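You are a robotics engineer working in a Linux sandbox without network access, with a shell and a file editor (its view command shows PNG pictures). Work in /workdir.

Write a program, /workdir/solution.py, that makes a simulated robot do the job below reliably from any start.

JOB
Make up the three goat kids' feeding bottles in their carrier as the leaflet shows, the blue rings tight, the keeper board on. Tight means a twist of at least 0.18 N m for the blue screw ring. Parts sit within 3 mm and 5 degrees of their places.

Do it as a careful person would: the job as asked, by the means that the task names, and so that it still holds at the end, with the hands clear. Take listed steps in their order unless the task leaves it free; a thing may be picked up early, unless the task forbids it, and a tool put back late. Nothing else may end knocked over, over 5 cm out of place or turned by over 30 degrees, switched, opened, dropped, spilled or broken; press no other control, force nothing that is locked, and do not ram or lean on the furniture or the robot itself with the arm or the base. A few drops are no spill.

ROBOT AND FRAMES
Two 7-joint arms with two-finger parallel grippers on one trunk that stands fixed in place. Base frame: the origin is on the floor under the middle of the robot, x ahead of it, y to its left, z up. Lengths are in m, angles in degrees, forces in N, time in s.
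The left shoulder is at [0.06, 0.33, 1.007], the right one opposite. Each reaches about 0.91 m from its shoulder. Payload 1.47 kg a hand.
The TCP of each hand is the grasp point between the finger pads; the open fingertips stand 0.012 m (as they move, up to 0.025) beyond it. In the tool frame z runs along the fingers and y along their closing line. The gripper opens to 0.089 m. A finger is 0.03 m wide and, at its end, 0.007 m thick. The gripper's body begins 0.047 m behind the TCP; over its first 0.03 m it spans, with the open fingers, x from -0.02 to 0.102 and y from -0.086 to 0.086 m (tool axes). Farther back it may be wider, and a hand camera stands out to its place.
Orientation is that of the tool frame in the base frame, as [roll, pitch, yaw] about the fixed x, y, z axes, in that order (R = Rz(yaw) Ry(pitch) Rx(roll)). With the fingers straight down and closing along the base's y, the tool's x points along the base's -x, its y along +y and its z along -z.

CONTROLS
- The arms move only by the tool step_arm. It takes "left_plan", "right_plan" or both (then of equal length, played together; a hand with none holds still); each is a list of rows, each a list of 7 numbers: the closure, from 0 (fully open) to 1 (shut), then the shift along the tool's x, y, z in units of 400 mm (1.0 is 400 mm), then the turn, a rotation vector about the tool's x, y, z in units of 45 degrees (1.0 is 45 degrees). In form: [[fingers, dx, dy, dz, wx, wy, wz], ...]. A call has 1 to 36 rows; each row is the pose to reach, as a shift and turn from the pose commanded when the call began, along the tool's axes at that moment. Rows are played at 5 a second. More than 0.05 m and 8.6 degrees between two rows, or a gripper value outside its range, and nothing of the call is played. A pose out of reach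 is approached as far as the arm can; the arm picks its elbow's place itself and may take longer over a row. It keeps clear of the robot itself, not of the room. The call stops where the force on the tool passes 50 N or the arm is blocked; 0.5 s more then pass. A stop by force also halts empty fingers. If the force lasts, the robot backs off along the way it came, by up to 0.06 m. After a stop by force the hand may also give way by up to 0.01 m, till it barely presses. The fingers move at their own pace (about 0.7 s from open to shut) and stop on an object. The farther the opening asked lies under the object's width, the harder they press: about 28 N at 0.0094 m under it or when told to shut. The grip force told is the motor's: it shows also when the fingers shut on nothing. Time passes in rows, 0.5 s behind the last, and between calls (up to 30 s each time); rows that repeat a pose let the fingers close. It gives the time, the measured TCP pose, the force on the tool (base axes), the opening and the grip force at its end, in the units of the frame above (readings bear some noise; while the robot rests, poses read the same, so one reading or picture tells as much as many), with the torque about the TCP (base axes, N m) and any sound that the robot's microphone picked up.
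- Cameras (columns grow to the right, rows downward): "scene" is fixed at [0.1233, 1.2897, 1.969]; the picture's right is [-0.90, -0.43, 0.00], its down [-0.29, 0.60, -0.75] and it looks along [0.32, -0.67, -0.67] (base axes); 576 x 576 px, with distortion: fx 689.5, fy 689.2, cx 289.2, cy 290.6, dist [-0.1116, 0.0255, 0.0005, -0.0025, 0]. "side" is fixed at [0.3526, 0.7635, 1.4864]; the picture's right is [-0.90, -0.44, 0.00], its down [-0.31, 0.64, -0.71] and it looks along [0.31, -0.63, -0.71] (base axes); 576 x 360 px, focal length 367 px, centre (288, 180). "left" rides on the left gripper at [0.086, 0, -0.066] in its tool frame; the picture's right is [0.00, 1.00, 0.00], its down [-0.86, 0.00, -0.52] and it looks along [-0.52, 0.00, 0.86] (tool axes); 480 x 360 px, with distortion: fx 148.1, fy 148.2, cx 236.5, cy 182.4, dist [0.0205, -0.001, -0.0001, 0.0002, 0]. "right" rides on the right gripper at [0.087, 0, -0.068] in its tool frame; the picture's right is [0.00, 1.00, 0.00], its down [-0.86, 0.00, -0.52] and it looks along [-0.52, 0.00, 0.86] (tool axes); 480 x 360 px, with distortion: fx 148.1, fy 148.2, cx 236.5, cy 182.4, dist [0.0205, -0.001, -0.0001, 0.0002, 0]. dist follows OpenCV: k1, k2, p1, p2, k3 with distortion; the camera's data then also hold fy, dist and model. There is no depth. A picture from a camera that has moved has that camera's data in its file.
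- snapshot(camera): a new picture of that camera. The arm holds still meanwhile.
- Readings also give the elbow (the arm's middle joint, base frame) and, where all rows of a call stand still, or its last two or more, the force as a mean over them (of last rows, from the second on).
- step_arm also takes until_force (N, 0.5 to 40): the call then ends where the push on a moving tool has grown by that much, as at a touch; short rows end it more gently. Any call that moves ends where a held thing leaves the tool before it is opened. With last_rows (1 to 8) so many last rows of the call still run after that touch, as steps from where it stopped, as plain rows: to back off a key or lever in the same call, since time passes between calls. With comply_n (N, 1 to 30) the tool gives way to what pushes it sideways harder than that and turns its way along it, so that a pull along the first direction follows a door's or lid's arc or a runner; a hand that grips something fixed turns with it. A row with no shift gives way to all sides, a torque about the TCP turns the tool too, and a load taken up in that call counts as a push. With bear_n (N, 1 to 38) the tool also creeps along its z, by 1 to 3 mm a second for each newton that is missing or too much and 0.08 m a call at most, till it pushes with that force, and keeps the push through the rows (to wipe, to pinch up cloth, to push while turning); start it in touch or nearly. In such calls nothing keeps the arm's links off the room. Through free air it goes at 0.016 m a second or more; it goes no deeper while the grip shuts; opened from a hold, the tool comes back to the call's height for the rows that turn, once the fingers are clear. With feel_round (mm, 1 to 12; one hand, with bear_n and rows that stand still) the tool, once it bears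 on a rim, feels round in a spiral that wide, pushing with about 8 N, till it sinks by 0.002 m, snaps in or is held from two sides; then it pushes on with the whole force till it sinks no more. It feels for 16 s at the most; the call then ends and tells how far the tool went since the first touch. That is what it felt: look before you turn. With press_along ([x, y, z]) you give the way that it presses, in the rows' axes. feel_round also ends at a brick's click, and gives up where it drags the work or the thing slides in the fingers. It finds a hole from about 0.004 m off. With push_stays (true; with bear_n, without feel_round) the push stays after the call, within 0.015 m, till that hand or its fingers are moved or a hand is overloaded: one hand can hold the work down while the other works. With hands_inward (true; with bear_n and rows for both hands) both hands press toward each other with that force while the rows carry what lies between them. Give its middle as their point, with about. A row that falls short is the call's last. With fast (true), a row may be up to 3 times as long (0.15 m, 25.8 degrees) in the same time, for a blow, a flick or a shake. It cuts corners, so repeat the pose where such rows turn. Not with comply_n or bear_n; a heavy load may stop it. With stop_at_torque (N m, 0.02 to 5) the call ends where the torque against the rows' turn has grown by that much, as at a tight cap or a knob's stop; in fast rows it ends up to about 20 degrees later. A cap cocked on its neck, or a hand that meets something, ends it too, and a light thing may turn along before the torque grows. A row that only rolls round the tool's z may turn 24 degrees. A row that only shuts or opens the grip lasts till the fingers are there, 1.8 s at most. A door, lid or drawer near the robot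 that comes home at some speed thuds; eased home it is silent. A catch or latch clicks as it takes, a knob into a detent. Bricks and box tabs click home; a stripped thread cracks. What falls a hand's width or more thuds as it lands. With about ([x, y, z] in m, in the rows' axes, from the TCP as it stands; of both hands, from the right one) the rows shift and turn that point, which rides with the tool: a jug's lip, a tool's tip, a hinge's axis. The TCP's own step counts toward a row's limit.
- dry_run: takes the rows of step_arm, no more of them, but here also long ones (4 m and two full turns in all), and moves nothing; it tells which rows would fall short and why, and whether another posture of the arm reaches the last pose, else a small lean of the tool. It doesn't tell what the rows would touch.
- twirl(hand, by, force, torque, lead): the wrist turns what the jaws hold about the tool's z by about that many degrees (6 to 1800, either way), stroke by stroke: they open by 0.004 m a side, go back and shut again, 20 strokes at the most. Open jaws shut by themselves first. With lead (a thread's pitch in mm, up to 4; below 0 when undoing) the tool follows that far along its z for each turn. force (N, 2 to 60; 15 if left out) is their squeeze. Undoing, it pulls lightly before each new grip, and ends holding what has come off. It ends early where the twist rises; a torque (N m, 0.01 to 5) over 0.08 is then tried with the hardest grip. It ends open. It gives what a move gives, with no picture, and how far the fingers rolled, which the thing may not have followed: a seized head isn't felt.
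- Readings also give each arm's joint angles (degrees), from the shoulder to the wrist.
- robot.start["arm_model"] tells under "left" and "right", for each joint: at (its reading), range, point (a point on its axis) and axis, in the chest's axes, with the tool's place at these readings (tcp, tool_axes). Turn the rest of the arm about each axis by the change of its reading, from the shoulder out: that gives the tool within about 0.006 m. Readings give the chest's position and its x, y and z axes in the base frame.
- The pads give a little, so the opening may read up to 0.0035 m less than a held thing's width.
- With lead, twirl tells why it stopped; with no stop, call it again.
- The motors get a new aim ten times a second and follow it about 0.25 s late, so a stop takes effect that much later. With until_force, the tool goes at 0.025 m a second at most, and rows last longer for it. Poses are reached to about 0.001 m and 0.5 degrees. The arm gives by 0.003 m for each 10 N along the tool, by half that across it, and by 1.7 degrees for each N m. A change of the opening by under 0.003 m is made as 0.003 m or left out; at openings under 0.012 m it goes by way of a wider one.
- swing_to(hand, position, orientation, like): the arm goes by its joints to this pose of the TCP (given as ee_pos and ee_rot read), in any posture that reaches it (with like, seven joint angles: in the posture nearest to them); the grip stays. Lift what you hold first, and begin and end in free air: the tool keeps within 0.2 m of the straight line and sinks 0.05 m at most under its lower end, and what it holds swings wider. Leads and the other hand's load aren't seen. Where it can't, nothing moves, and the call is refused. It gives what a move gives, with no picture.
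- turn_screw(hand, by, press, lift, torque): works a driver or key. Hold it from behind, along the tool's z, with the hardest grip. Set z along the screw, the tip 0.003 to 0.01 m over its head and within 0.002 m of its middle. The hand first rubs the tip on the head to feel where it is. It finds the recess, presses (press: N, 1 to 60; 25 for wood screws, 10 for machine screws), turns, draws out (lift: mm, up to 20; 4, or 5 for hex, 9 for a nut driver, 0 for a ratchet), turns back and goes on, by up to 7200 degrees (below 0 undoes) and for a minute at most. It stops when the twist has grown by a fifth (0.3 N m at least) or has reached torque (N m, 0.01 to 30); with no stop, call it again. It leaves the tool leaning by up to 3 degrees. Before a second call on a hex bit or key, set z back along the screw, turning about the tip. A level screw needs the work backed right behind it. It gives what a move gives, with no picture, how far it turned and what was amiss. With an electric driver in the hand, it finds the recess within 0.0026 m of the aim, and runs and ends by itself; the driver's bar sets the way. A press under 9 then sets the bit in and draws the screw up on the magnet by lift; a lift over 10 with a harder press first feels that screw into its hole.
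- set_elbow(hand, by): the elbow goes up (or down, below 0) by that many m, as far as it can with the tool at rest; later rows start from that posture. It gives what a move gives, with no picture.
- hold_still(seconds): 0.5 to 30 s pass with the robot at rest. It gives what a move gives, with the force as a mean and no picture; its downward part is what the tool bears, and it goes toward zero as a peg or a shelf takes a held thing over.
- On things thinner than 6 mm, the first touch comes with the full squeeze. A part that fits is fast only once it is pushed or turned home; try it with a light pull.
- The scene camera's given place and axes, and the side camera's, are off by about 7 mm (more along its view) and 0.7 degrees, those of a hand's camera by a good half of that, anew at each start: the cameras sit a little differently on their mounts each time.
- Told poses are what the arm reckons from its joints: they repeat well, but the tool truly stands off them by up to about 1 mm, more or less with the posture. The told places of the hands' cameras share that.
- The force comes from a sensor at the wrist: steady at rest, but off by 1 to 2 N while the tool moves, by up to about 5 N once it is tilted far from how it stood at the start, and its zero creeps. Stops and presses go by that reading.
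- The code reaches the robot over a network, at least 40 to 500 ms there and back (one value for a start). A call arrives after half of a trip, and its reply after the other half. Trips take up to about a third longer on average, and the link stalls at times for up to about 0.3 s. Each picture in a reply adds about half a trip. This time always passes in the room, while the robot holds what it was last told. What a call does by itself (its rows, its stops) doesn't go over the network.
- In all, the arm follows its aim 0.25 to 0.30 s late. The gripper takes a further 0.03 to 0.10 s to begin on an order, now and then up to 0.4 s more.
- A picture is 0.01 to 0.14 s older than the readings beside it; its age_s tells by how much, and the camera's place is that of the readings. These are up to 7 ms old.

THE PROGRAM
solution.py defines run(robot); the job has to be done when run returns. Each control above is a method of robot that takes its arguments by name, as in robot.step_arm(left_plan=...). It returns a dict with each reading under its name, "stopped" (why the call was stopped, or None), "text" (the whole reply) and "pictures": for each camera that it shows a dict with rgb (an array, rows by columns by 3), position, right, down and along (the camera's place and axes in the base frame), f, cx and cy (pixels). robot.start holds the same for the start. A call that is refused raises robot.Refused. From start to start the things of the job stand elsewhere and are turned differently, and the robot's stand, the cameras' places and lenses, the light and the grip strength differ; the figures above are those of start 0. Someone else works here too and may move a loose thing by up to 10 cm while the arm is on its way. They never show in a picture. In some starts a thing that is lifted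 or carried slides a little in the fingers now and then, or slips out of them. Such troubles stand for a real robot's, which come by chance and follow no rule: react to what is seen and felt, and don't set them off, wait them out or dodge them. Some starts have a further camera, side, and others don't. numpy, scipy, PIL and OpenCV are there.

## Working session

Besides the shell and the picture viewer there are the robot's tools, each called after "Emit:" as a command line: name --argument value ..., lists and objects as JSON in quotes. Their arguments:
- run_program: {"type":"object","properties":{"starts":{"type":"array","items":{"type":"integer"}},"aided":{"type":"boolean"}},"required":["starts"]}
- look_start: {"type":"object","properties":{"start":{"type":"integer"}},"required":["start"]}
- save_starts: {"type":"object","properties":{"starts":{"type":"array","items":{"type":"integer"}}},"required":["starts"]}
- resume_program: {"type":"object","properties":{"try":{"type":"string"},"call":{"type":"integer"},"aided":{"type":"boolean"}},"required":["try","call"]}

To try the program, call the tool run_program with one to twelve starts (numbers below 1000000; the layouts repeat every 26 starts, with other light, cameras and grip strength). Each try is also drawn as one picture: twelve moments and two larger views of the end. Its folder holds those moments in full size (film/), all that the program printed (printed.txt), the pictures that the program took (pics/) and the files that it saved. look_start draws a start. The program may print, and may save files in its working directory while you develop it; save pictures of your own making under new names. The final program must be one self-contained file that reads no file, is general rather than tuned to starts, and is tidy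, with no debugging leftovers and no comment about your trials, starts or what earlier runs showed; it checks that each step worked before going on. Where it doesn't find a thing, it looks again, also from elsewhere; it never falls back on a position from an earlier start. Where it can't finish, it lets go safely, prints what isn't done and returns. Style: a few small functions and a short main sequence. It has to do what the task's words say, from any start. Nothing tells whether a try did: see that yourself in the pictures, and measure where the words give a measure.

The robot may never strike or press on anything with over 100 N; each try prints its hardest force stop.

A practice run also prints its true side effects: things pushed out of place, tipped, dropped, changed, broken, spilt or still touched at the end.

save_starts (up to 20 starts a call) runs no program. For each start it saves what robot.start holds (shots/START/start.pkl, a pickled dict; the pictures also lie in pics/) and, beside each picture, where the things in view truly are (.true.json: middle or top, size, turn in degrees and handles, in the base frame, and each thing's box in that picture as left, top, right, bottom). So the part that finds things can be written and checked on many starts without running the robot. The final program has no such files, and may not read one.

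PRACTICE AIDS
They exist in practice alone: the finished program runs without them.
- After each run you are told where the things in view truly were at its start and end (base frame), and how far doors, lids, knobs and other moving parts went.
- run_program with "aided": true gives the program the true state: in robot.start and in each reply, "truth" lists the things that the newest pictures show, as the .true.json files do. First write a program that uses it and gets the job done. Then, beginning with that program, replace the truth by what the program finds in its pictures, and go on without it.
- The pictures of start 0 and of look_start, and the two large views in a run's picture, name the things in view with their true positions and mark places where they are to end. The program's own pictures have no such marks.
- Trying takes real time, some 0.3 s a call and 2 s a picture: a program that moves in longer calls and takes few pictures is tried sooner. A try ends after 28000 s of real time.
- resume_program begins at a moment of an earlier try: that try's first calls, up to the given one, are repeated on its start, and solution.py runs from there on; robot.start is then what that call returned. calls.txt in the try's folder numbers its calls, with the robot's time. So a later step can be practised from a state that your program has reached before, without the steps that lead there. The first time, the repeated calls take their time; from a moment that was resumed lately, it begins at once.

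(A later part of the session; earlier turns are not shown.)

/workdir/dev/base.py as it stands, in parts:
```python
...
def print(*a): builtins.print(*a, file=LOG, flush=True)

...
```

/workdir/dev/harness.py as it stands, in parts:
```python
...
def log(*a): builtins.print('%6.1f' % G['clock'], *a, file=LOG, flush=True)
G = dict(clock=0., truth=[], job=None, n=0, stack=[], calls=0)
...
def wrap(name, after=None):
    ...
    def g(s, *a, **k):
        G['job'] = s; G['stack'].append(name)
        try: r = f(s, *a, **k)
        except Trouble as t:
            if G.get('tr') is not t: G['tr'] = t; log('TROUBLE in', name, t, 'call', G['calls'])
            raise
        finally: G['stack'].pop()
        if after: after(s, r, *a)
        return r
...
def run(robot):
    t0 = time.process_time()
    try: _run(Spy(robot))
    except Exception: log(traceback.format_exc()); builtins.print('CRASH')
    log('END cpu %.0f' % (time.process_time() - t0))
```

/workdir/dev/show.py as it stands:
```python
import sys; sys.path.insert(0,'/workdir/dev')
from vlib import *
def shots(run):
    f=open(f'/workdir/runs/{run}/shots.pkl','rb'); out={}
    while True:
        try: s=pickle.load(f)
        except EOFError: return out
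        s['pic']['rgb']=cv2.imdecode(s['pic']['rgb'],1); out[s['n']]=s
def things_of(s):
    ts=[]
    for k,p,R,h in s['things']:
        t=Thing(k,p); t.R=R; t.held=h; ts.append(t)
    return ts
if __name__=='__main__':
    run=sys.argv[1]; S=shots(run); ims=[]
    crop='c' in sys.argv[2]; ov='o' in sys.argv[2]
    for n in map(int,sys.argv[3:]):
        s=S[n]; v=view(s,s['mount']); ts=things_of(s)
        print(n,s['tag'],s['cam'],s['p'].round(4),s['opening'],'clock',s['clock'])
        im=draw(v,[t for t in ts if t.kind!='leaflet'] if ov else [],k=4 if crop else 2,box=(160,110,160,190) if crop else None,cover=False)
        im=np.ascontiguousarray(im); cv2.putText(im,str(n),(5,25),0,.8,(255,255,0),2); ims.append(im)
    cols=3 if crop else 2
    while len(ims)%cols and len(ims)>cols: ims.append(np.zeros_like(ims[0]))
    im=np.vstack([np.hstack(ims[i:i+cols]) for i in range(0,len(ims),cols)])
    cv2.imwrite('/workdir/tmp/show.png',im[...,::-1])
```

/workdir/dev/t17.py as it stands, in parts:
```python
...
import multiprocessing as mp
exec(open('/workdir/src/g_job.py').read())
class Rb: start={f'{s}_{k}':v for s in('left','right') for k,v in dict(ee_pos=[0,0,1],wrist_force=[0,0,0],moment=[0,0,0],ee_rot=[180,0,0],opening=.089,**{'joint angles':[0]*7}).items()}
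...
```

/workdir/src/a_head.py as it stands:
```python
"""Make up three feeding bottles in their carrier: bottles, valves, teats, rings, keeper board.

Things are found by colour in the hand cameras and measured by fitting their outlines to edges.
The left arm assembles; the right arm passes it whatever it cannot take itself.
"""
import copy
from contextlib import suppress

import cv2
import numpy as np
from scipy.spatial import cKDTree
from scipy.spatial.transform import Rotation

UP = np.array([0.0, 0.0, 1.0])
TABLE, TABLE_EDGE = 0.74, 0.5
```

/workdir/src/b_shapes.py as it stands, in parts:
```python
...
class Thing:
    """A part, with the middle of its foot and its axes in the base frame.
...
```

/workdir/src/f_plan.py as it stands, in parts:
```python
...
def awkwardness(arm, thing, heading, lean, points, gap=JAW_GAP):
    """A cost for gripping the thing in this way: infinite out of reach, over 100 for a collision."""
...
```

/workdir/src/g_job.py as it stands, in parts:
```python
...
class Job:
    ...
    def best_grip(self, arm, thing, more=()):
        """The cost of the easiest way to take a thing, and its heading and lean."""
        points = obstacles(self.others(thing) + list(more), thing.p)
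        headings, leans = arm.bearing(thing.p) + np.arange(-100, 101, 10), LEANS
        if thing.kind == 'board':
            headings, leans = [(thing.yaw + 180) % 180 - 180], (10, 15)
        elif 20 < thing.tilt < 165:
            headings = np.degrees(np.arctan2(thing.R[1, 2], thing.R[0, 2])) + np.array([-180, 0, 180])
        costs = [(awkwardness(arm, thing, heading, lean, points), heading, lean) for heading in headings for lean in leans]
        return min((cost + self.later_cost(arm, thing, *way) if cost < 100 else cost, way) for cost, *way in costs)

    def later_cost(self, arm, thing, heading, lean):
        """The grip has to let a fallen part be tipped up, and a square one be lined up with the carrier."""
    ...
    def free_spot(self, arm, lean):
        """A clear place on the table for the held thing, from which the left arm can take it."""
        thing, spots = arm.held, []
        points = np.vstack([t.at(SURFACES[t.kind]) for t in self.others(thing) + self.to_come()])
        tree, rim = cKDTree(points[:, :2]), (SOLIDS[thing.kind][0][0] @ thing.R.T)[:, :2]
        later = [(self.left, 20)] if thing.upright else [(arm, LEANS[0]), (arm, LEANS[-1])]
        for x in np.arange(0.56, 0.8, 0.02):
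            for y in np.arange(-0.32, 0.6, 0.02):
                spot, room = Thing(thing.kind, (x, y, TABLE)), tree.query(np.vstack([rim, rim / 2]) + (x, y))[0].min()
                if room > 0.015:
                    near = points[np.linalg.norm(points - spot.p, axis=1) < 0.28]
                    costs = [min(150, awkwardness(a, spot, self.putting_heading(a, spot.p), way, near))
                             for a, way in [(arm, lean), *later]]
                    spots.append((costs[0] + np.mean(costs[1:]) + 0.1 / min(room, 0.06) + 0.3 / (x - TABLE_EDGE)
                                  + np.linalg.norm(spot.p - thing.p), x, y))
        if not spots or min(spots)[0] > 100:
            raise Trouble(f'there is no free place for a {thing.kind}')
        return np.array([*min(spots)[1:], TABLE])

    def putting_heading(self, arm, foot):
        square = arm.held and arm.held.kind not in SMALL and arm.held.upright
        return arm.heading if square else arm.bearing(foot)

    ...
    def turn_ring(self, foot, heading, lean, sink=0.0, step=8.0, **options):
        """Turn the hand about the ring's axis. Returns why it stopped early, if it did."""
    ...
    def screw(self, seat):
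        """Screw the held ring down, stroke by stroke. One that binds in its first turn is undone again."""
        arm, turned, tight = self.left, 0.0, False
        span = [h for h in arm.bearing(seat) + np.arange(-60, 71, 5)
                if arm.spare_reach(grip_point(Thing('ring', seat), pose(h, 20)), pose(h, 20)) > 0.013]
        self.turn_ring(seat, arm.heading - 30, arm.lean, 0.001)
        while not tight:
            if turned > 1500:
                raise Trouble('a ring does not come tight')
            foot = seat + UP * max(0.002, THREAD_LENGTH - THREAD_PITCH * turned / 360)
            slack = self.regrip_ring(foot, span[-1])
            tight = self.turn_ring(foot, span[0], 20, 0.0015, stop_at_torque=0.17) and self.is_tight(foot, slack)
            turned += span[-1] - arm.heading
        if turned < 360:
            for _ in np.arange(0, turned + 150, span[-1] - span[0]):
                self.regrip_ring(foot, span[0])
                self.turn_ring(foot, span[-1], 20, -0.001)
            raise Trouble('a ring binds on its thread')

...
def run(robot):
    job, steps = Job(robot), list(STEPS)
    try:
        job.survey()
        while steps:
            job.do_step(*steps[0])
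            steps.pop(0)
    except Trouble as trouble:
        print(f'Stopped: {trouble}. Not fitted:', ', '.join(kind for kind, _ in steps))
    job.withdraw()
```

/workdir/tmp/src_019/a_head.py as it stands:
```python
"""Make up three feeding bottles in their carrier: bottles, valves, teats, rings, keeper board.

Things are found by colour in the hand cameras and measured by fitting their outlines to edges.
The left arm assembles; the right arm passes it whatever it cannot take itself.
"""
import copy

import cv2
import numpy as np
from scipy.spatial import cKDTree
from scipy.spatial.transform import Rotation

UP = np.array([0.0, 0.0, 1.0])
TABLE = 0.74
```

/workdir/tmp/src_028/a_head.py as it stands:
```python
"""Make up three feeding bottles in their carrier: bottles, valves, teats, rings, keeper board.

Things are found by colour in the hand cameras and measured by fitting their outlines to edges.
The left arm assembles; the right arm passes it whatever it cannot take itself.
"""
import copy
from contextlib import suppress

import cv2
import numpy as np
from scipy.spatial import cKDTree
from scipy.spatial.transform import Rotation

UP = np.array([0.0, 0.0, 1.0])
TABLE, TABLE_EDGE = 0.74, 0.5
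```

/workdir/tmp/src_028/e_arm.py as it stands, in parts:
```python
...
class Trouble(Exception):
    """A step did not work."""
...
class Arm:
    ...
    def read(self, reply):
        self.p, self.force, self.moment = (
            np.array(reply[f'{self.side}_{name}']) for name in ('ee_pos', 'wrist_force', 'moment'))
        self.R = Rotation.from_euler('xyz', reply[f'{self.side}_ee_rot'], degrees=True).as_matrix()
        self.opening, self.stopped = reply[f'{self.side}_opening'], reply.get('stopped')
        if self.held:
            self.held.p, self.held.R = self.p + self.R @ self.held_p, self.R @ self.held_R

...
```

```bash
cd /workdir && python3 - <<'EOF'
def sub(f,old,new):
    s=open(f).read(); assert old in s,(f,old); open(f,'w').write(s.replace(old,new))
sub('src/g_job.py',"""        costs = [(awkwardness(arm, thing, heading, lean, points), heading, lean) for heading in headings for lean in leans]
        return min((cost + self.later_cost(arm, thing, *way) if cost < 100 else cost, way) for cost, *way in costs)
""","""        costs = [(awkwardness(arm, thing, *way, points), way) for way in product(headings, leans)]
        return min((cost + self.later_cost(arm, thing, *way) if cost < 100 else cost, way) for cost, way in costs)
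""")
sub('src/a_head.py',"from contextlib import suppress\n","from contextlib import suppress\nfrom itertools import product\n")
sub('src/g_job.py',"""        for x in np.arange(0.56, 0.8, 0.02):
            for y in np.arange(-0.32, 0.6, 0.02):
                spot, room = Thing(thing.kind, (x, y, TABLE)), tree.query(np.vstack([rim, rim / 2]) + (x, y))[0].min()
                if room > 0.015:
                    near = points[np.linalg.norm(points - spot.p, axis=1) < 0.28]
                    costs = [min(150, awkwardness(a, spot, self.putting_heading(a, spot.p), way, near))
                             for a, way in [(arm, lean), *later]]
                    spots.append((costs[0] + np.mean(costs[1:]) + 0.1 / min(room, 0.06) + 0.3 / (x - TABLE_EDGE)
                                  + np.linalg.norm(spot.p - thing.p), x, y))
""","""        for x, y in product(np.arange(0.56, 0.8, 0.02), np.arange(-0.32, 0.6, 0.02)):
            spot, room = Thing(thing.kind, (x, y, TABLE)), tree.query(np.vstack([rim, rim / 2]) + (x, y))[0].min()
            if room > 0.015:
                near = points[np.linalg.norm(points - spot.p, axis=1) < 0.28]
                costs = [min(150, awkwardness(a, spot, self.putting_heading(a, spot.p), way, near))
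                         for a, way in [(arm, lean), *later]]
                spots.append((costs[0] + np.mean(costs[1:]) + 0.1 / min(room, 0.06) + 0.3 / (x - TABLE_EDGE)
                              + np.linalg.norm(spot.p - thing.p), x, y))
""")
sub('src/g_job.py',"""        self.turn_ring(seat, arm.heading - 30, arm.lean, 0.001)
        while not tight:""","""        if len(span) < 5:
            raise Trouble('a ring is too far away to be turned')
        self.turn_ring(seat, arm.heading - 30, arm.lean, 0.001)
        while not tight:""")
sub('src/g_job.py',"""    except Trouble as trouble:
        print(""","""    except Exception as trouble:
        print(""")
sub('dev/harness.py',"""        finally: G['stack'].pop()""","""        except Exception:
            log(traceback.format_exc()); raise
        finally: G['stack'].pop()""")
EOF
awk 'length>120{print FILENAME": "FNR": "length}' src/*.py; dev/mk h; cp -r src tmp/src_033
```

```text
1168 solution.py
```

Emit:
run_program --starts '[106,107,108,109,110,111,112,113,114,115,116,117]' --aided true

```text
start 106: the program ran to its end; ended at 839 s after 488 calls; force stops 0; side effects: none; picture: runs/033_start106/film.png
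truly, at the start (base frame, m): wooden bottle carrier middle [0.717, 0.18, 0.807], turned -90.0 degrees; square feeding bottle middle [0.625, 0.412, 0.799], turned -93.0 degrees; yellow flow valve middle [0.573, -0.028, 0.751], turned -105.0 degrees; red rubber teat middle [0.647, -0.029, 0.764], turned -117.0 degrees; square feeding bottle middle [0.606, 0.53, 0.799], turned -59.0 degrees; yellow flow valve middle [0.558, -0.113, 0.751], turned -87.0 degrees; red rubber teat middle [0.735, -0.141, 0.764], turned -120.0 degrees; square feeding bottle middle [0.74, 0.467, 0.799], turned -81.0 degrees; yellow flow valve middle [0.668, -0.096, 0.751], turned -92.0 degrees; red rubber teat middle [0.649, -0.231, 0.764], turned -76.0 degrees; dark keeper board middle [0.6, 0.196, 0.746], turned -94.0 degrees; blue screw ring middle [0.771, -0.039, 0.751], turned 25.0 degrees; blue screw ring middle [0.808, -0.112, 0.751], turned -25.0 degrees; blue screw ring middle [0.745, -0.251, 0.751], turned -7.0 degrees
truly, at the end (base frame, m): wooden bottle carrier middle [0.717, 0.18, 0.807], turned -90.0 degrees; square feeding bottle middle [0.716, 0.264, 0.814], turned -92.0 degrees; yellow flow valve middle [0.717, 0.18, 0.876], turned -85.0 degrees; red rubber teat middle [0.717, 0.096, 0.899], turned -117.0 degrees; square feeding bottle middle [0.717, 0.096, 0.814], turned -92.0 degrees; yellow flow valve middle [0.716, 0.264, 0.876], turned -52.0 degrees; red rubber teat middle [0.716, 0.265, 0.899], turned -90.0 degrees; square feeding bottle middle [0.717, 0.18, 0.814], turned -92.0 degrees; yellow flow valve middle [0.717, 0.096, 0.876], turned -79.0 degrees; red rubber teat middle [0.717, 0.18, 0.899], turned -46.0 degrees; dark keeper board middle [0.717, 0.179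, 0.862], turned -90.0 degrees; blue screw ring middle [0.717, 0.096, 0.87], turned 2.0 degrees; blue screw ring middle [0.717, 0.18, 0.87], turned 5.0 degrees; blue screw ring middle [0.716, 0.264, 0.87], turned 2.0 degrees

start 107: the program ran to its end; ended at 727 s after 468 calls; force stops 0; side effects: none; picture: runs/033_start107/film.png
truly, at the start (base frame, m): wooden bottle carrier middle [0.729, 0.147, 0.807], turned -85.0 degrees; square feeding bottle middle [0.617, 0.328, 0.799], turned -79.0 degrees; yellow flow valve middle [0.556, -0.063, 0.751], turned -68.0 degrees; red rubber teat middle [0.649, -0.064, 0.764], turned -100.0 degrees; square feeding bottle middle [0.697, 0.531, 0.799], turned -89.0 degrees; yellow flow valve middle [0.567, -0.132, 0.751], turned -82.0 degrees; red rubber teat middle [0.745, -0.164, 0.764], turned -108.0 degrees; square feeding bottle middle [0.708, 0.397, 0.799], turned -98.0 degrees; yellow flow valve middle [0.621, -0.193, 0.751], turned -117.0 degrees; red rubber teat middle [0.683, -0.224, 0.764], turned -77.0 degrees; dark keeper board middle [0.586, 0.122, 0.746], turned -89.0 degrees; blue screw ring middle [0.745, -0.079, 0.751], turned 28.0 degrees; blue screw ring middle [0.832, -0.025, 0.751], turned 34.0 degrees; blue screw ring middle [0.88, -0.106, 0.751], turned 23.0 degrees
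truly, at the end (base frame, m): wooden bottle carrier middle [0.731, 0.147, 0.807], turned -86.0 degrees; square feeding bottle middle [0.737, 0.064, 0.814], turned -88.0 degrees; yellow flow valve middle [0.731, 0.147, 0.876], turned -53.0 degrees; red rubber teat middle [0.737, 0.063, 0.899], turned -86.0 degrees; square feeding bottle middle [0.725, 0.231, 0.814], turned -88.0 degrees; yellow flow valve middle [0.737, 0.063, 0.876], turned -67.0 degrees; red rubber teat middle [0.725, 0.231, 0.899], turned -73.0 degrees; square feeding bottle middle [0.731, 0.147, 0.814], turned -88.0 degrees; yellow flow valve middle [0.725, 0.231, 0.876], turned -83.0 degrees; red rubber teat middle [0.73, 0.147, 0.899], turned -53.0 degrees; dark keeper board middle [0.731, 0.147, 0.862], turned -86.0 degrees; blue screw ring middle [0.737, 0.064, 0.87], turned -6.0 degrees; blue screw ring middle [0.731, 0.147, 0.87], turned 27.0 degrees; blue screw ring middle [0.725, 0.231, 0.87], turned 31.0 degrees

start 108: the program ran to its end; ended at 749 s after 468 calls; force stops 0; side effects: none; picture: runs/033_start108/film.png
truly, at the start (base frame, m): wooden bottle carrier middle [0.725, 0.176, 0.807], turned -77.0 degrees; square feeding bottle middle [0.575, 0.397, 0.799], turned -63.0 degrees; yellow flow valve middle [0.662, -0.081, 0.751], turned -76.0 degrees; red rubber teat middle [0.716, -0.035, 0.764], turned -90.0 degrees; square feeding bottle middle [0.605, 0.524, 0.799], turned -97.0 degrees; yellow flow valve middle [0.564, -0.092, 0.751], turned -83.0 degrees; red rubber teat middle [0.706, -0.142, 0.764], turned -99.0 degrees; square feeding bottle middle [0.681, 0.415, 0.799], turned -85.0 degrees; yellow flow valve middle [0.584, -0.206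, 0.751], turned -96.0 degrees; red rubber teat middle [0.657, -0.24, 0.764], turned -115.0 degrees; dark keeper board middle [0.576, 0.116, 0.746], turned -83.0 degrees; blue screw ring middle [0.779, -0.077, 0.751], turned 4.0 degrees; blue screw ring middle [0.87, -0.115, 0.751], turned -9.0 degrees; blue screw ring middle [0.767, -0.209, 0.751], turned -6.0 degrees
truly, at the end (base frame, m): wooden bottle carrier middle [0.725, 0.176, 0.807], turned -77.0 degrees; square feeding bottle middle [0.744, 0.094, 0.814], turned -79.0 degrees; yellow flow valve middle [0.744, 0.094, 0.876], turned -63.0 degrees; red rubber teat middle [0.744, 0.093, 0.899], turned -83.0 degrees; square feeding bottle middle [0.706, 0.257, 0.814], turned -79.0 degrees; yellow flow valve middle [0.725, 0.175, 0.876], turned -65.0 degrees; red rubber teat middle [0.725, 0.175, 0.899], turned -83.0 degrees; square feeding bottle middle [0.725, 0.176, 0.814], turned -79.0 degrees; yellow flow valve middle [0.706, 0.258, 0.876], turned -59.0 degrees; red rubber teat middle [0.706, 0.257, 0.899], turned -78.0 degrees; dark keeper board middle [0.725, 0.176, 0.862], turned -77.0 degrees; blue screw ring middle [0.744, 0.094, 0.87], turned -22.0 degrees; blue screw ring middle [0.706, 0.257, 0.87], turned 7.0 degrees; blue screw ring middle [0.725, 0.176, 0.87], turned 30.0 degrees

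start 109: the program ran to its end; ended at 862 s after 507 calls; force stops 0; side effects: none; picture: runs/033_start109/film.png
truly, at the start (base frame, m): wooden bottle carrier middle [0.71, 0.15, 0.807], turned -84.0 degrees; square feeding bottle middle [0.549, 0.409, 0.799], turned -82.0 degrees; yellow flow valve middle [0.644, -0.123, 0.751], turned -99.0 degrees; red rubber teat middle [0.556, -0.007, 0.764], turned -112.0 degrees; square feeding bottle middle [0.632, 0.501, 0.799], turned -76.0 degrees; yellow flow valve middle [0.593, -0.066, 0.751], turned -101.0 degrees; red rubber teat middle [0.654, -0.043, 0.764], turned -95.0 degrees; square feeding bottle middle [0.742, 0.449, 0.799], turned -51.0 degrees; yellow flow valve middle [0.567, -0.163, 0.751], turned -55.0 degrees; red rubber teat middle [0.742, -0.19, 0.764], turned -60.0 degrees; dark keeper board middle [0.574, 0.183, 0.746], turned -99.0 degrees; blue screw ring middle [0.739, -0.065, 0.751], turned -30.0 degrees; blue screw ring middle [0.845, -0.101, 0.751], turned 16.0 degrees; blue screw ring middle [0.892, -0.181, 0.751], turned -30.0 degrees
truly, at the end (base frame, m): wooden bottle carrier middle [0.71, 0.15, 0.807], turned -84.0 degrees; square feeding bottle middle [0.71, 0.15, 0.814], turned -86.0 degrees; yellow flow valve middle [0.72, 0.066, 0.876], turned -89.0 degrees; red rubber teat middle [0.71, 0.15, 0.899], turned -97.0 degrees; square feeding bottle middle [0.701, 0.233, 0.814], turned -86.0 degrees; yellow flow valve middle [0.7, 0.233, 0.876], turned -77.0 degrees; red rubber teat middle [0.72, 0.066, 0.899], turned -91.0 degrees; square feeding bottle middle [0.719, 0.066, 0.814], turned -86.0 degrees; yellow flow valve middle [0.71, 0.15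, 0.876], turned -30.0 degrees; red rubber teat middle [0.7, 0.233, 0.899], turned -29.0 degrees; dark keeper board middle [0.711, 0.149, 0.862], turned -84.0 degrees; blue screw ring middle [0.719, 0.066, 0.87], turned -86.0 degrees; blue screw ring middle [0.71, 0.15, 0.87], turned 39.0 degrees; blue screw ring middle [0.701, 0.233, 0.87], turned -19.0 degrees

start 110: the program ran to its end; ended at 1055 s after 634 calls; force stops 0; side effects: none; picture: runs/033_start110/film.png
truly, at the start (base frame, m): wooden bottle carrier middle [0.691, 0.117, 0.807], turned -90.0 degrees; square feeding bottle middle [0.616, 0.381, 0.799], turned -53.0 degrees; yellow flow valve middle [0.596, -0.048, 0.751], turned -97.0 degrees; red rubber teat middle [0.664, -0.069, 0.764], turned -90.0 degrees; square feeding bottle middle [0.591, 0.489, 0.799], turned -87.0 degrees; yellow flow valve middle [0.554, -0.114, 0.751], turned -86.0 degrees; red rubber teat middle [0.663, -0.134, 0.764], turned -98.0 degrees; square feeding bottle middle [0.728, 0.442, 0.799], turned -108.0 degrees; yellow flow valve middle [0.571, -0.177, 0.751], turned -112.0 degrees; red rubber teat middle [0.676, -0.204, 0.764], turned -99.0 degrees; dark keeper board middle [0.58, 0.137, 0.746], turned -100.0 degrees; blue screw ring middle [0.785, 0.059, 0.751], turned -25.0 degrees; blue screw ring middle [0.755, -0.123, 0.751], turned 38.0 degrees; blue screw ring middle [0.864, -0.139, 0.751], turned -29.0 degrees
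truly, at the end (base frame, m): wooden bottle carrier middle [0.691, 0.118, 0.807], turned -90.0 degrees; square feeding bottle middle [0.691, 0.034, 0.814], turned -92.0 degrees; yellow flow valve middle [0.691, 0.033, 0.876], turned -96.0 degrees; red rubber teat middle [0.691, 0.118, 0.899], turned -109.0 degrees; square feeding bottle middle [0.691, 0.202, 0.814], turned 88.0 degrees; yellow flow valve middle [0.691, 0.201, 0.876], turned -54.0 degrees; red rubber teat middle [0.69, 0.033, 0.899], turned -94.0 degrees; square feeding bottle middle [0.691, 0.118, 0.814], turned -92.0 degrees; yellow flow valve middle [0.69, 0.118, 0.876], turned -86.0 degrees; red rubber teat middle [0.691, 0.201, 0.899], turned -75.0 degrees; dark keeper board middle [0.691, 0.117, 0.862], turned -90.0 degrees; blue screw ring middle [0.691, 0.034, 0.87], turned -40.0 degrees; blue screw ring middle [0.691, 0.118, 0.87], turned 50.0 degrees; blue screw ring middle [0.691, 0.202, 0.87], turned -22.0 degrees

start 111: the program ran to its end; ended at 983 s after 535 calls; force stops 0; side effects: none; picture: runs/033_start111/film.png
truly, at the start (base frame, m): wooden bottle carrier middle [0.742, 0.172, 0.807], turned -107.0 degrees; square feeding bottle middle [0.611, 0.343, 0.799], turned -83.0 degrees; yellow flow valve middle [0.572, -0.042, 0.751], turned -91.0 degrees; red rubber teat middle [0.669, -0.044, 0.764], turned -93.0 degrees; square feeding bottle middle [0.561, 0.449, 0.799], turned -107.0 degrees; yellow flow valve middle [0.555, -0.108, 0.751], turned -97.0 degrees; red rubber teat middle [0.67, -0.138, 0.764], turned -68.0 degrees; square feeding bottle middle [0.67, 0.468, 0.799], turned -94.0 degrees; yellow flow valve middle [0.591,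 -0.245, 0.751], turned -90.0 degrees; red rubber teat middle [0.658, -0.2, 0.764], turned -116.0 degrees; dark keeper board middle [0.579, 0.138, 0.746], turned -90.0 degrees; blue screw ring middle [0.767, -0.058, 0.751], turned -24.0 degrees; blue screw ring middle [0.854, -0.086, 0.751], turned 14.0 degrees; blue screw ring middle [0.751, -0.173, 0.751], turned 28.0 degrees
truly, at the end (base frame, m): wooden bottle carrier middle [0.742, 0.172, 0.807], turned -107.0 degrees; square feeding bottle middle [0.766, 0.252, 0.814], turned -19.0 degrees; yellow flow valve middle [0.717, 0.092, 0.876], turned -88.0 degrees; red rubber teat middle [0.717, 0.092, 0.899], turned -90.0 degrees; square feeding bottle middle [0.717, 0.092, 0.814], turned -109.0 degrees; yellow flow valve middle [0.742, 0.172, 0.876], turned -67.0 degrees; red rubber teat middle [0.742, 0.172, 0.899], turned -47.0 degrees; square feeding bottle middle [0.742, 0.172, 0.814], turned -109.0 degrees; yellow flow valve middle [0.766, 0.253, 0.876], turned -53.0 degrees; red rubber teat middle [0.766, 0.252, 0.899], turned -85.0 degrees; dark keeper board middle [0.742, 0.173, 0.862], turned -107.0 degrees; blue screw ring middle [0.717, 0.092, 0.87], turned -27.0 degrees; blue screw ring middle [0.766, 0.252, 0.87], turned 88.0 degrees; blue screw ring middle [0.742, 0.172, 0.87], turned 65.0 degrees

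start 112: the program ran to its end; ended at 746 s after 458 calls; force stops 0; side effects: none; picture: runs/033_start112/film.png
truly, at the start (base frame, m): wooden bottle carrier middle [0.71, 0.151, 0.807], turned -99.0 degrees; square feeding bottle middle [0.572, 0.382, 0.799], turned -108.0 degrees; yellow flow valve middle [0.565, -0.02, 0.751], turned -73.0 degrees; red rubber teat middle [0.689, -0.069, 0.764], turned -91.0 degrees; square feeding bottle middle [0.603, 0.51, 0.799], turned -123.0 degrees; yellow flow valve middle [0.589, -0.131, 0.751], turned -127.0 degrees; red rubber teat middle [0.669, -0.124, 0.764], turned -90.0 degrees; square feeding bottle middle [0.772, 0.429, 0.799], turned -109.0 degrees; yellow flow valve middle [0.585, -0.243, 0.751], turned -122.0 degrees; red rubber teat middle [0.681, -0.22, 0.764], turned -55.0 degrees; dark keeper board middle [0.571, 0.169, 0.746], turned -84.0 degrees; blue screw ring middle [0.755, -0.101, 0.751], turned 22.0 degrees; blue screw ring middle [0.855, -0.129, 0.751], turned -1.0 degrees; blue screw ring middle [0.75, -0.201, 0.751], turned 30.0 degrees
truly, at the end (base frame, m): wooden bottle carrier middle [0.71, 0.151, 0.807], turned -99.0 degrees; square feeding bottle middle [0.697, 0.068, 0.814], turned -101.0 degrees; yellow flow valve middle [0.71, 0.151, 0.876], turned -56.0 degrees; red rubber teat middle [0.697, 0.068, 0.899], turned -86.0 degrees; square feeding bottle middle [0.723, 0.234, 0.814], turned -101.0 degrees; yellow flow valve middle [0.697, 0.068, 0.876], turned -113.0 degrees; red rubber teat middle [0.71, 0.152, 0.899], turned -72.0 degrees; square feeding bottle middle [0.71, 0.151, 0.814], turned -101.0 degrees; yellow flow valve middle [0.722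, 0.234, 0.876], turned -87.0 degrees; red rubber teat middle [0.722, 0.235, 0.899], turned -22.0 degrees; dark keeper board middle [0.71, 0.151, 0.862], turned -99.0 degrees; blue screw ring middle [0.697, 0.068, 0.87], turned 29.0 degrees; blue screw ring middle [0.723, 0.234, 0.87], turned -2.0 degrees; blue screw ring middle [0.71, 0.151, 0.87], turned 65.0 degrees

start 113: the program ran to its end; ended at 738 s after 460 calls; force stops 0; side effects: none; picture: runs/033_start113/film.png
truly, at the start (base frame, m): wooden bottle carrier middle [0.73, 0.18, 0.807], turned -82.0 degrees; square feeding bottle middle [0.588, 0.381, 0.799], turned -75.0 degrees; yellow flow valve middle [0.605, -0.044, 0.751], turned -83.0 degrees; red rubber teat middle [0.706, -0.076, 0.764], turned -113.0 degrees; square feeding bottle middle [0.583, 0.481, 0.799], turned -98.0 degrees; yellow flow valve middle [0.543, -0.15, 0.751], turned -89.0 degrees; red rubber teat middle [0.719, -0.148, 0.764], turned -94.0 degrees; square feeding bottle middle [0.693, 0.405, 0.799], turned -59.0 degrees; yellow flow valve middle [0.67, -0.237, 0.751], turned -75.0 degrees; red rubber teat middle [0.646, -0.116, 0.764], turned -96.0 degrees; dark keeper board middle [0.614, 0.187, 0.746], turned -91.0 degrees; blue screw ring middle [0.768, -0.037, 0.751], turned -3.0 degrees; blue screw ring middle [0.793, -0.123, 0.751], turned 27.0 degrees; blue screw ring middle [0.795, -0.212, 0.751], turned 28.0 degrees
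truly, at the end (base frame, m): wooden bottle carrier middle [0.73, 0.18, 0.807], turned -82.0 degrees; square feeding bottle middle [0.73, 0.18, 0.814], turned -85.0 degrees; yellow flow valve middle [0.731, 0.18, 0.876], turned -64.0 degrees; red rubber teat middle [0.731, 0.18, 0.899], turned -93.0 degrees; square feeding bottle middle [0.719, 0.263, 0.814], turned -85.0 degrees; yellow flow valve middle [0.741, 0.097, 0.876], turned -50.0 degrees; red rubber teat middle [0.719, 0.263, 0.899], turned -59.0 degrees; square feeding bottle middle [0.741, 0.097, 0.814], turned -85.0 degrees; yellow flow valve middle [0.72, 0.263, 0.876], turned -46.0 degrees; red rubber teat middle [0.741, 0.097, 0.899], turned -70.0 degrees; dark keeper board middle [0.731, 0.18, 0.862], turned -83.0 degrees; blue screw ring middle [0.741, 0.097, 0.87], turned -51.0 degrees; blue screw ring middle [0.73, 0.18, 0.87], turned 51.0 degrees; blue screw ring middle [0.719, 0.263, 0.87], turned 45.0 degrees

start 114: the program ran to its end; ended at 720 s after 450 calls; force stops 0; side effects: none; picture: runs/033_start114/film.png
truly, at the start (base frame, m): wooden bottle carrier middle [0.711, 0.188, 0.807], turned -96.0 degrees; square feeding bottle middle [0.597, 0.4, 0.799], turned -82.0 degrees; yellow flow valve middle [0.555, -0.058, 0.751], turned -70.0 degrees; red rubber teat middle [0.642, 0.008, 0.764], turned -92.0 degrees; square feeding bottle middle [0.587, 0.495, 0.799], turned -107.0 degrees; yellow flow valve middle [0.613, -0.056, 0.751], turned -79.0 degrees; red rubber teat middle [0.674, -0.098, 0.764], turned -116.0 degrees; square feeding bottle middle [0.807, 0.397, 0.799], turned -71.0 degrees; yellow flow valve middle [0.553, -0.173, 0.751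], turned -110.0 degrees; red rubber teat middle [0.683, -0.163, 0.764], turned -62.0 degrees; dark keeper board middle [0.553, 0.147, 0.746], turned -90.0 degrees; blue screw ring middle [0.736, -0.038, 0.751], turned 4.0 degrees; blue screw ring middle [0.802, -0.135, 0.751], turned -12.0 degrees; blue screw ring middle [0.76, -0.242, 0.751], turned 28.0 degrees
truly, at the end (base frame, m): wooden bottle carrier middle [0.711, 0.188, 0.807], turned -97.0 degrees; square feeding bottle middle [0.711, 0.188, 0.814], turned -99.0 degrees; yellow flow valve middle [0.701, 0.105, 0.876], turned -55.0 degrees; red rubber teat middle [0.71, 0.188, 0.899], turned -74.0 degrees; square feeding bottle middle [0.701, 0.105, 0.814], turned -99.0 degrees; yellow flow valve middle [0.72, 0.271, 0.876], turned -54.0 degrees; red rubber teat middle [0.701, 0.105, 0.899], turned -104.0 degrees; square feeding bottle middle [0.721, 0.272, 0.814], turned -99.0 degrees; yellow flow valve middle [0.71, 0.188, 0.876], turned -80.0 degrees; red rubber teat middle [0.72, 0.271, 0.899], turned -35.0 degrees; dark keeper board middle [0.711, 0.188, 0.862], turned -97.0 degrees; blue screw ring middle [0.701, 0.105, 0.87], turned -28.0 degrees; blue screw ring middle [0.711, 0.188, 0.87], turned 19.0 degrees; blue screw ring middle [0.721, 0.272, 0.87], turned 36.0 degrees

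start 115: the program ran to its end; ended at 955 s after 535 calls; force stops 0; side effects: none; picture: runs/033_start115/film.png
truly, at the start (base frame, m): wooden bottle carrier middle [0.695, 0.189, 0.807], turned -84.0 degrees; square feeding bottle middle [0.617, 0.401, 0.799], turned -100.0 degrees; yellow flow valve middle [0.572, -0.005, 0.751], turned -63.0 degrees; red rubber teat middle [0.679, -0.058, 0.764], turned -101.0 degrees; square feeding bottle middle [0.622, 0.504, 0.799], turned -104.0 degrees; yellow flow valve middle [0.593, -0.12, 0.751], turned -70.0 degrees; red rubber teat middle [0.682, -0.125, 0.764], turned -69.0 degrees; square feeding bottle middle [0.718, 0.417, 0.799], turned -100.0 degrees; yellow flow valve middle [0.547, -0.194, 0.751], turned -82.0 degrees; red rubber teat middle [0.651, -0.212, 0.764], turned -63.0 degrees; dark keeper board middle [0.59, 0.193, 0.746], turned -92.0 degrees; blue screw ring middle [0.768, -0.038, 0.751], turned -2.0 degrees; blue screw ring middle [0.858, -0.168, 0.751], turned -22.0 degrees; blue screw ring middle [0.736, -0.191, 0.751], turned 5.0 degrees
truly, at the end (base frame, m): wooden bottle carrier middle [0.695, 0.189, 0.807], turned -84.0 degrees; square feeding bottle middle [0.686, 0.272, 0.814], turned -86.0 degrees; yellow flow valve middle [0.703, 0.105, 0.876], turned -53.0 degrees; red rubber teat middle [0.704, 0.105, 0.899], turned -107.0 degrees; square feeding bottle middle [0.704, 0.105, 0.814], turned -86.0 degrees; yellow flow valve middle [0.695, 0.189, 0.876], turned -51.0 degrees; red rubber teat middle [0.695, 0.188, 0.899], turned -58.0 degrees; square feeding bottle middle [0.695, 0.189, 0.814], turned -86.0 degrees; yellow flow valve middle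 [0.686, 0.272, 0.876], turned -42.0 degrees; red rubber teat middle [0.686, 0.272, 0.899], turned -27.0 degrees; dark keeper board middle [0.695, 0.189, 0.862], turned -84.0 degrees; blue screw ring middle [0.704, 0.105, 0.87], turned -69.0 degrees; blue screw ring middle [0.686, 0.272, 0.87], turned -10.0 degrees; blue screw ring middle [0.695, 0.189, 0.87], turned 37.0 degrees

start 116: the program ran to its end; ended at 886 s after 493 calls; force stops 0; side effects: none; picture: runs/033_start116/film.png
truly, at the start (base frame, m): wooden bottle carrier middle [0.735, 0.137, 0.807], turned -81.0 degrees; square feeding bottle middle [0.618, 0.389, 0.799], turned -55.0 degrees; yellow flow valve middle [0.57, -0.011, 0.751], turned -86.0 degrees; red rubber teat middle [0.662, -0.068, 0.764], turned -111.0 degrees; square feeding bottle middle [0.574, 0.495, 0.799], turned -85.0 degrees; yellow flow valve middle [0.562, -0.111, 0.751], turned -89.0 degrees; red rubber teat middle [0.689, -0.133, 0.764], turned -93.0 degrees; square feeding bottle middle [0.715, 0.394, 0.799], turned -100.0 degrees; yellow flow valve middle [0.627, -0.131, 0.751], turned -57.0 degrees; red rubber teat middle [0.676, -0.244, 0.764], turned -87.0 degrees; dark keeper board middle [0.569, 0.175, 0.746], turned -94.0 degrees; blue screw ring middle [0.772, -0.075, 0.751], turned 12.0 degrees; blue screw ring middle [0.891, -0.132, 0.751], turned -32.0 degrees; blue screw ring middle [0.746, -0.218, 0.751], turned 2.0 degrees
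truly, at the end (base frame, m): wooden bottle carrier middle [0.734, 0.138, 0.807], turned -81.0 degrees; square feeding bottle middle [0.748, 0.055, 0.814], turned -83.0 degrees; yellow flow valve middle [0.735, 0.137, 0.876], turned -75.0 degrees; red rubber teat middle [0.747, 0.055, 0.899], turned -108.0 degrees; square feeding bottle middle [0.734, 0.138, 0.814], turned -83.0 degrees; yellow flow valve middle [0.721, 0.22, 0.876], turned -61.0 degrees; red rubber teat middle [0.735, 0.137, 0.899], turned -78.0 degrees; square feeding bottle middle [0.721, 0.22, 0.814], turned -83.0 degrees; yellow flow valve middle [0.747, 0.055, 0.876], turned -49.0 degrees; red rubber teat middle [0.721, 0.22, 0.899], turned -64.0 degrees; dark keeper board middle [0.735, 0.138, 0.862], turned -81.0 degrees; blue screw ring middle [0.748, 0.055, 0.87], turned 2.0 degrees; blue screw ring middle [0.721, 0.22, 0.87], turned -15.0 degrees; blue screw ring middle [0.734, 0.138, 0.87], turned 21.0 degrees

start 117: the program ran to its end; ended at 856 s after 507 calls; force stops 0; side effects: none; picture: runs/033_start117/film.png
truly, at the start (base frame, m): wooden bottle carrier middle [0.7, 0.16, 0.807], turned -89.0 degrees; square feeding bottle middle [0.585, 0.379, 0.799], turned -93.0 degrees; yellow flow valve middle [0.603, -0.048, 0.751], turned -87.0 degrees; red rubber teat middle [0.665, -0.061, 0.764], turned -101.0 degrees; square feeding bottle middle [0.587, 0.49, 0.799], turned -113.0 degrees; yellow flow valve middle [0.548, -0.124, 0.751], turned -78.0 degrees; red rubber teat middle [0.658, -0.123, 0.764], turned -65.0 degrees; square feeding bottle middle [0.685, 0.464, 0.799], turned -60.0 degrees; yellow flow valve middle [0.559, -0.193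, 0.751], turned -72.0 degrees; red rubber teat middle [0.685, -0.2, 0.764], turned -113.0 degrees; dark keeper board middle [0.602, 0.147, 0.746], turned -89.0 degrees; blue screw ring middle [0.771, -0.101, 0.751], turned -24.0 degrees; blue screw ring middle [0.845, -0.029, 0.751], turned -9.0 degrees; blue screw ring middle [0.809, -0.235, 0.751], turned -12.0 degrees
truly, at the end (base frame, m): wooden bottle carrier middle [0.7, 0.16, 0.807], turned -89.0 degrees; square feeding bottle middle [0.7, 0.16, 0.814], turned -92.0 degrees; yellow flow valve middle [0.7, 0.076, 0.876], turned -79.0 degrees; red rubber teat middle [0.7, 0.16, 0.899], turned -92.0 degrees; square feeding bottle middle [0.699, 0.244, 0.814], turned -92.0 degrees; yellow flow valve middle [0.7, 0.16, 0.876], turned -57.0 degrees; red rubber teat middle [0.7, 0.076, 0.899], turned -51.0 degrees; square feeding bottle middle [0.701, 0.076, 0.814], turned -92.0 degrees; yellow flow valve middle [0.699, 0.243, 0.876], turned -36.0 degrees; red rubber teat middle [0.699, 0.244, 0.899], turned -83.0 degrees; dark keeper board middle [0.7, 0.16, 0.862], turned -89.0 degrees; blue screw ring middle [0.701, 0.076, 0.87], turned -46.0 degrees; blue screw ring middle [0.7, 0.16, 0.87], turned -21.0 degrees; blue screw ring middle [0.699, 0.244, 0.87], turned -6.0 degrees
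```

```bash
cd /workdir; W=150 dev/brief 033 | grep -v "TEXT.*stopped in row" | cut -c1-150 | head -90
```

```text
== runs/033_start106 13 done; passes 2; twists 0.26 0.34 0.29   838.6 END cpu 41
== runs/033_start107 13 done; passes 2; twists 0.40 0.33 0.36   727.3 END cpu 42
 137.6    SLIP? #20 bottle e[2.1 -1.6 -0.4] tilt0/0 y0.6 open 0.0352
 260.8    SLIP? #40 teat e[2.3 -0.6 -1.3] tilt0/0 open 0.0092
 281.3   MOVED #42 target [ 0.709 -0.12 ] by [-36.5 45.0] teat e[0.6 -0.6 -0.0] tilt0/0
 281.3 take #42 right False teat [ 0.709 -0.12   0.74 ] h14 l15 open 0.026
 291.1   MOVED #43 target [ 0.697 -0.105] by [-11.5 14.5] teat e[1.1 -1.1 -0.0] tilt0/0
 291.1 take #43 left False teat [ 0.697 -0.105  0.74 ] h-34 l25 open 0.026
== runs/033_start108 13 done; passes 2; twists 0.33 0.31 0.28   749.2 END cpu 40
== runs/033_start109 13 done; passes 3; twists 0.35 0.48 0.30   861.8 END cpu 45
 275.4   MOVED #38 target [ 0.59  -0.057] by [33.9 -50.2] teat e[-1.3 1.7 0.0] tilt0/0
 275.4 take #38 left False teat [ 0.59  -0.057  0.74 ] h-35 l15 open 0.0256
 321.1    SLIP? #45 teat e[-1.1 -0.8 0.0] tilt7/0 open 0.0092
 840.5    SLIP? #67 board e[0.4 -1.0 4.8] tilt1/0 y0.4 open 0.0588
== runs/033_start110 13 done; passes 4; twists 0.31 0.30 0.31  1054.5 END cpu 74
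 130.4    TEXT 65 fit_part/put_on/aim heard: thud
 130.4    DROP left [0.611, 0.3399, 1.0242] 0.0 bottle {'name': 'square feeding bottle', 'centre': [0.761, 0.443, 0.799], 'size': [0.052, 0.052, 0.118
 130.4 TROUBLE in aim the left arm stopped: stopped in row 9 (left hand): the held thing left the tool; the commanded pose is now the measured one cal
 166.5   SEARCHED bottle e[0.5 0.3 0.0] tilt0/0 y-1.5
 183.9   MOVED #28 side [0.824 0.29 ] by [42.6 -31.0] ring e[-0.3 0.1 -0.0] tilt0/0
 225.6   UNSEEN #32 bottle e[-7.5 123.5 33.0] tilt90/0 y-24.8
 227.6   UNSEEN #33 bottle e[-7.5 123.5 33.0] tilt90/0 y-24.8
 259.9   SEARCHED bottle e[-0.1 0.3 1.2] tilt90/89 y-32.7
 259.9 take #42 left False bottle [0.677 0.312 0.767] h0 l25 open 0.0492
 335.5   SEARCHED bottle e[-0.4 -0.6 2.3] tilt90/89 y-21.6
 413.9   SEARCHED bottle e[0.9 0.9 0.0] tilt0/0 y-0.6
 603.6    SLIP? #96 teat e[-0.2 0.1 3.8] tilt2/0 open 0.0092
== runs/033_start111 13 done; passes 3; twists 0.26 0.32 0.35   982.5 END cpu 58
 113.1    DROP left [0.6142, 0.3321, 1.0234] 0.0 bottle {'name': 'square feeding bottle', 'centre': [0.559, 0.41, 0.766], 'size': [0.052, 0.052, 0.118
 113.1 TROUBLE in aim the left arm stopped: stopped in row 5 (left hand): the held thing left the tool; the commanded pose is now the measured one cal
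 152.5   SEARCHED bottle e[0.3 -0.9 0.4] tilt90/89 y32.0
 273.0   SEARCHED bottle e[0.3 -0.7 -0.0] tilt0/0 y0.2
 297.4    SLIP? #43 bottle e[0.2 0.4 5.3] tilt0/0 y-0.2 open 0.0348
 671.1    SLIP? #77 ring e[2.4 0.1 2.2] tilt1/0 open 0.0432
== runs/033_start112 13 done; passes 2; twists 0.32 0.29 0.29   746.0 END cpu 40
== runs/033_start113 13 done; passes 2; twists 0.32 0.32 0.27   737.6 END cpu 38
== runs/033_start114 13 done; passes 2; twists 0.28 0.32 0.30   719.7 END cpu 41
== runs/033_start115 13 done; passes 2; twists 0.29 0.32 0.28   954.7 END cpu 39
 923.0   DRAWN [0.567 0.195 0.74 ] [-0.5 -0.2  0. ]
 923.0   ROOM for board
== runs/033_start116 13 done; passes 3; twists 0.26 0.42 0.27   885.5 END cpu 44
 395.3   MOVED #50 target [ 0.743 -0.147] by [-28.6 -73.2] ring e[0.4 1.0 -0.0] tilt0/0
 395.3 take #50 right False ring [ 0.743 -0.147  0.74 ] h30 l15 open 0.0576
== runs/033_start117 13 done; passes 2; twists 0.30 0.29 0.36   856.3 END cpu 42
 823.0   DRAWN [0.58  0.148 0.74 ] [ 0.4 -0.2  0.1]
 823.0   ROOM for board
```

```bash
cd /workdir && sed -n '1,60p' runs/033_start110/log.txt | sed -E 's/ q\[[^]]*\]//' | cut -c1-200 | awk '$1<420'; python3 - <<'EOF'
import sys; sys.path.insert(0,'/workdir/dev')
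from show import *
S=shots('033_start110')
for n in range(17,34):
    s=S[n]; print(n,s['clock'],s['tag'][-22:],s['cam'][0],s['p'].round(2),[(u['centre'][:2],u['tilt']) for u in s['truth'] if 'feeding' in u['name'] and u['centre'][1]>.25])
EOF
```

```text
  39.0 survey ['c0.93', 'b0.98', 'r0.90', 'r0.99', 'r0.91', 'v0.93', 'v0.87', 'v0.88', 't0.99', 't0.99', 't0.98', 'l0.81', 'b0.98', 'b0.82', 'b0.98'] mounts [('[-1.9 3.5 2.7]', [0.14, -0.09, -0.2]), (
  60.4 take #11 left True ring [0.786 0.059 0.76 ] h-11 l20 open 0.0437
  71.6   lower ring short 1.1 lat [1.0 1.1] f [-0.1  0.2 -0.1] stop True call 35 
  74.0 set_down left [0.777 0.321 0.821]
  87.8 take #14 left True bottle [0.615 0.382 0.76 ] h-14 l15 open 0.0348
  91.3  aim #15 held bottle e[0.7 -0.8 2.8] tilt0/0 y-0.0 s0.98/547 | target carrier e[0.7 1.0 0.5] tilt0/0 y-0.1 s0.93/3239 | MISS [-0.0 1.8]
 106.5   lower bottle short 3.0 lat [0.1 -1.4] f [-0.3  0.9  0.5] stop True call 52 
 108.9   sits bottle True [-1.2 -0.0 2.1] tilt 0.7 s0.99 ([0.691, 0.033, 0.814], 0)
 108.9 DONE #16 bottle call 55
 127.9 take #18 left True bottle [0.589 0.489 0.76 ] h-3 l15 open 0.0348
 130.4    TEXT 65 fit_part/put_on/aim heard: thud
 130.4    TEXT 65 fit_part/put_on/aim stopped in row 9 (left hand): the held thing left the tool; the commanded pose is now the 
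 130.4    DROP left [0.611, 0.3399, 1.0242] 0.0 bottle {'name': 'square feeding bottle', 'centre': [0.761, 0.443, 0.799], 'size': [0.052, 0.052, 0.118], 'yaw': -93.0, 'tilt': 0, 'foot_top_z': [0.74, 0
 130.4 TROUBLE in aim the left arm stopped: stopped in row 9 (left hand): the held thing left the tool; the commanded pose is now the measured one call 67
 166.5   SEARCHED bottle e[0.5 0.3 0.0] tilt0/0 y-1.5 s0.82/469
 183.9   MOVED #28 side [0.824 0.29 ] by [42.6 -31.0] ring e[-0.3 0.1 -0.0] tilt0/0 s0.91/619
 193.5 take #29 left True bottle [0.76  0.442 0.76 ] h-0 l15 open 0.0352
 197.2  aim #30 held bottle e[0.3 0.2 2.1] tilt0/0 y-0.6 s0.82/469 | target carrier e[0.3 1.3 0.5] tilt0/0 y-0.1 s0.93/3239 | MISS [-0.1 1.2]
 212.8   lower bottle short 2.2 lat [0.5 -0.2] f [ 0.3 -0.1 -0.4] stop True call 109 
 215.1   sits bottle True [-1.3 -0.4 1.5] tilt 0.6 s0.99 ([0.69, 0.118, 0.814], 0)
 215.1 DONE #31 bottle call 112
 225.6   UNSEEN #32 bottle e[-7.5 123.5 33.0] tilt90/0 y-24.8 s0.98/492
 227.6   UNSEEN #33 bottle e[-7.5 123.5 33.0] tilt90/0 y-24.8 s0.98/492
 259.9   SEARCHED bottle e[-0.1 0.3 1.2] tilt90/89 y-32.7 s0.98/492
 259.9 take #42 left False bottle [0.677 0.312 0.767] h0 l25 open 0.0492
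 281.9 take #44 left True bottle [0.678 0.31  0.785] h7 l0 open 0.0525
 300.6   lower bottle short 12.4 lat [0.4 -0.2] f [ 0.8  0.8 -2.5] stop True call 157 
 302.9 set_down left [0.626 0.382 0.864]
 335.5   SEARCHED bottle e[-0.4 -0.6 2.3] tilt90/89 y-21.6 s0.98/492
 357.0 take #57 left True bottle [0.627 0.383 0.786] h5 l-10 open 0.0522
 379.1   lower bottle short 8.2 lat [1.6 0.4] f [ 0.   1.1 -2.2] stop True call 201 
 381.4 set_down left [0.789 0.462 0.86 ]
 413.9   SEARCHED bottle e[0.9 0.9 0.0] tilt0/0 y-0.6 s0.98/492
17 120.0 part/fetch/try_to_take l [0.59 0.49 0.92] [([0.591, 0.489], 0), ([0.728, 0.442], 0)]
18 123.1 part/fetch/try_to_take l [0.59 0.49 0.87] [([0.591, 0.489], 0), ([0.728, 0.442], 0)]
19 137.7 mpty_hands/search/tour l [0.66 0.17 0.95] [([0.736, 0.319], 90), ([0.761, 0.443], 0)]
20 140.8 mpty_hands/search/tour l [0.62 0.2  0.95] [([0.736, 0.319], 90), ([0.761, 0.443], 0)]
21 144.3 mpty_hands/search/tour l [0.62 0.16 0.95] [([0.736, 0.319], 90), ([0.761, 0.443], 0)]
22 147.4 mpty_hands/search/tour l [0.62 0.22 0.95] [([0.736, 0.319], 90), ([0.761, 0.443], 0)]
23 150.3 mpty_hands/search/tour l [0.62 0.42 0.98] [([0.736, 0.319], 90), ([0.761, 0.443], 0)]
24 156.6 mpty_hands/search/tour r [ 0.64 -0.2   0.92] [([0.736, 0.319], 90), ([0.761, 0.443], 0)]
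25 159.7 mpty_hands/search/tour r [ 0.64 -0.12  0.92] [([0.736, 0.319], 90), ([0.761, 0.443], 0)]
26 163.8 mpty_hands/search/tour r [ 0.62 -0.16  0.92] [([0.736, 0.319], 90), ([0.761, 0.443], 0)]
27 166.5 mpty_hands/search/tour r [ 0.55 -0.3   0.98] [([0.736, 0.319], 90), ([0.761, 0.443], 0)]
28 183.9 part/fetch/try_to_take l [0.76 0.44 0.91] [([0.736, 0.319], 90), ([0.761, 0.443], 0)]
29 187.3 part/fetch/try_to_take l [0.76 0.44 0.87] [([0.736, 0.319], 90), ([0.761, 0.443], 0)]
30 197.2 fit_part/put_on/aim l [0.65 0.12 1.02] [([0.736, 0.319], 90)]
31 215.1 fit_part/sits l [0.69 0.12 0.93] [([0.736, 0.319], 90)]
32 225.6 part/fetch/try_to_take l [0.73 0.44 0.91] [([0.736, 0.319], 90)]
33 227.6 part/fetch/try_to_take l [0.73 0.44 0.96] [([0.736, 0.319], 90)]
```

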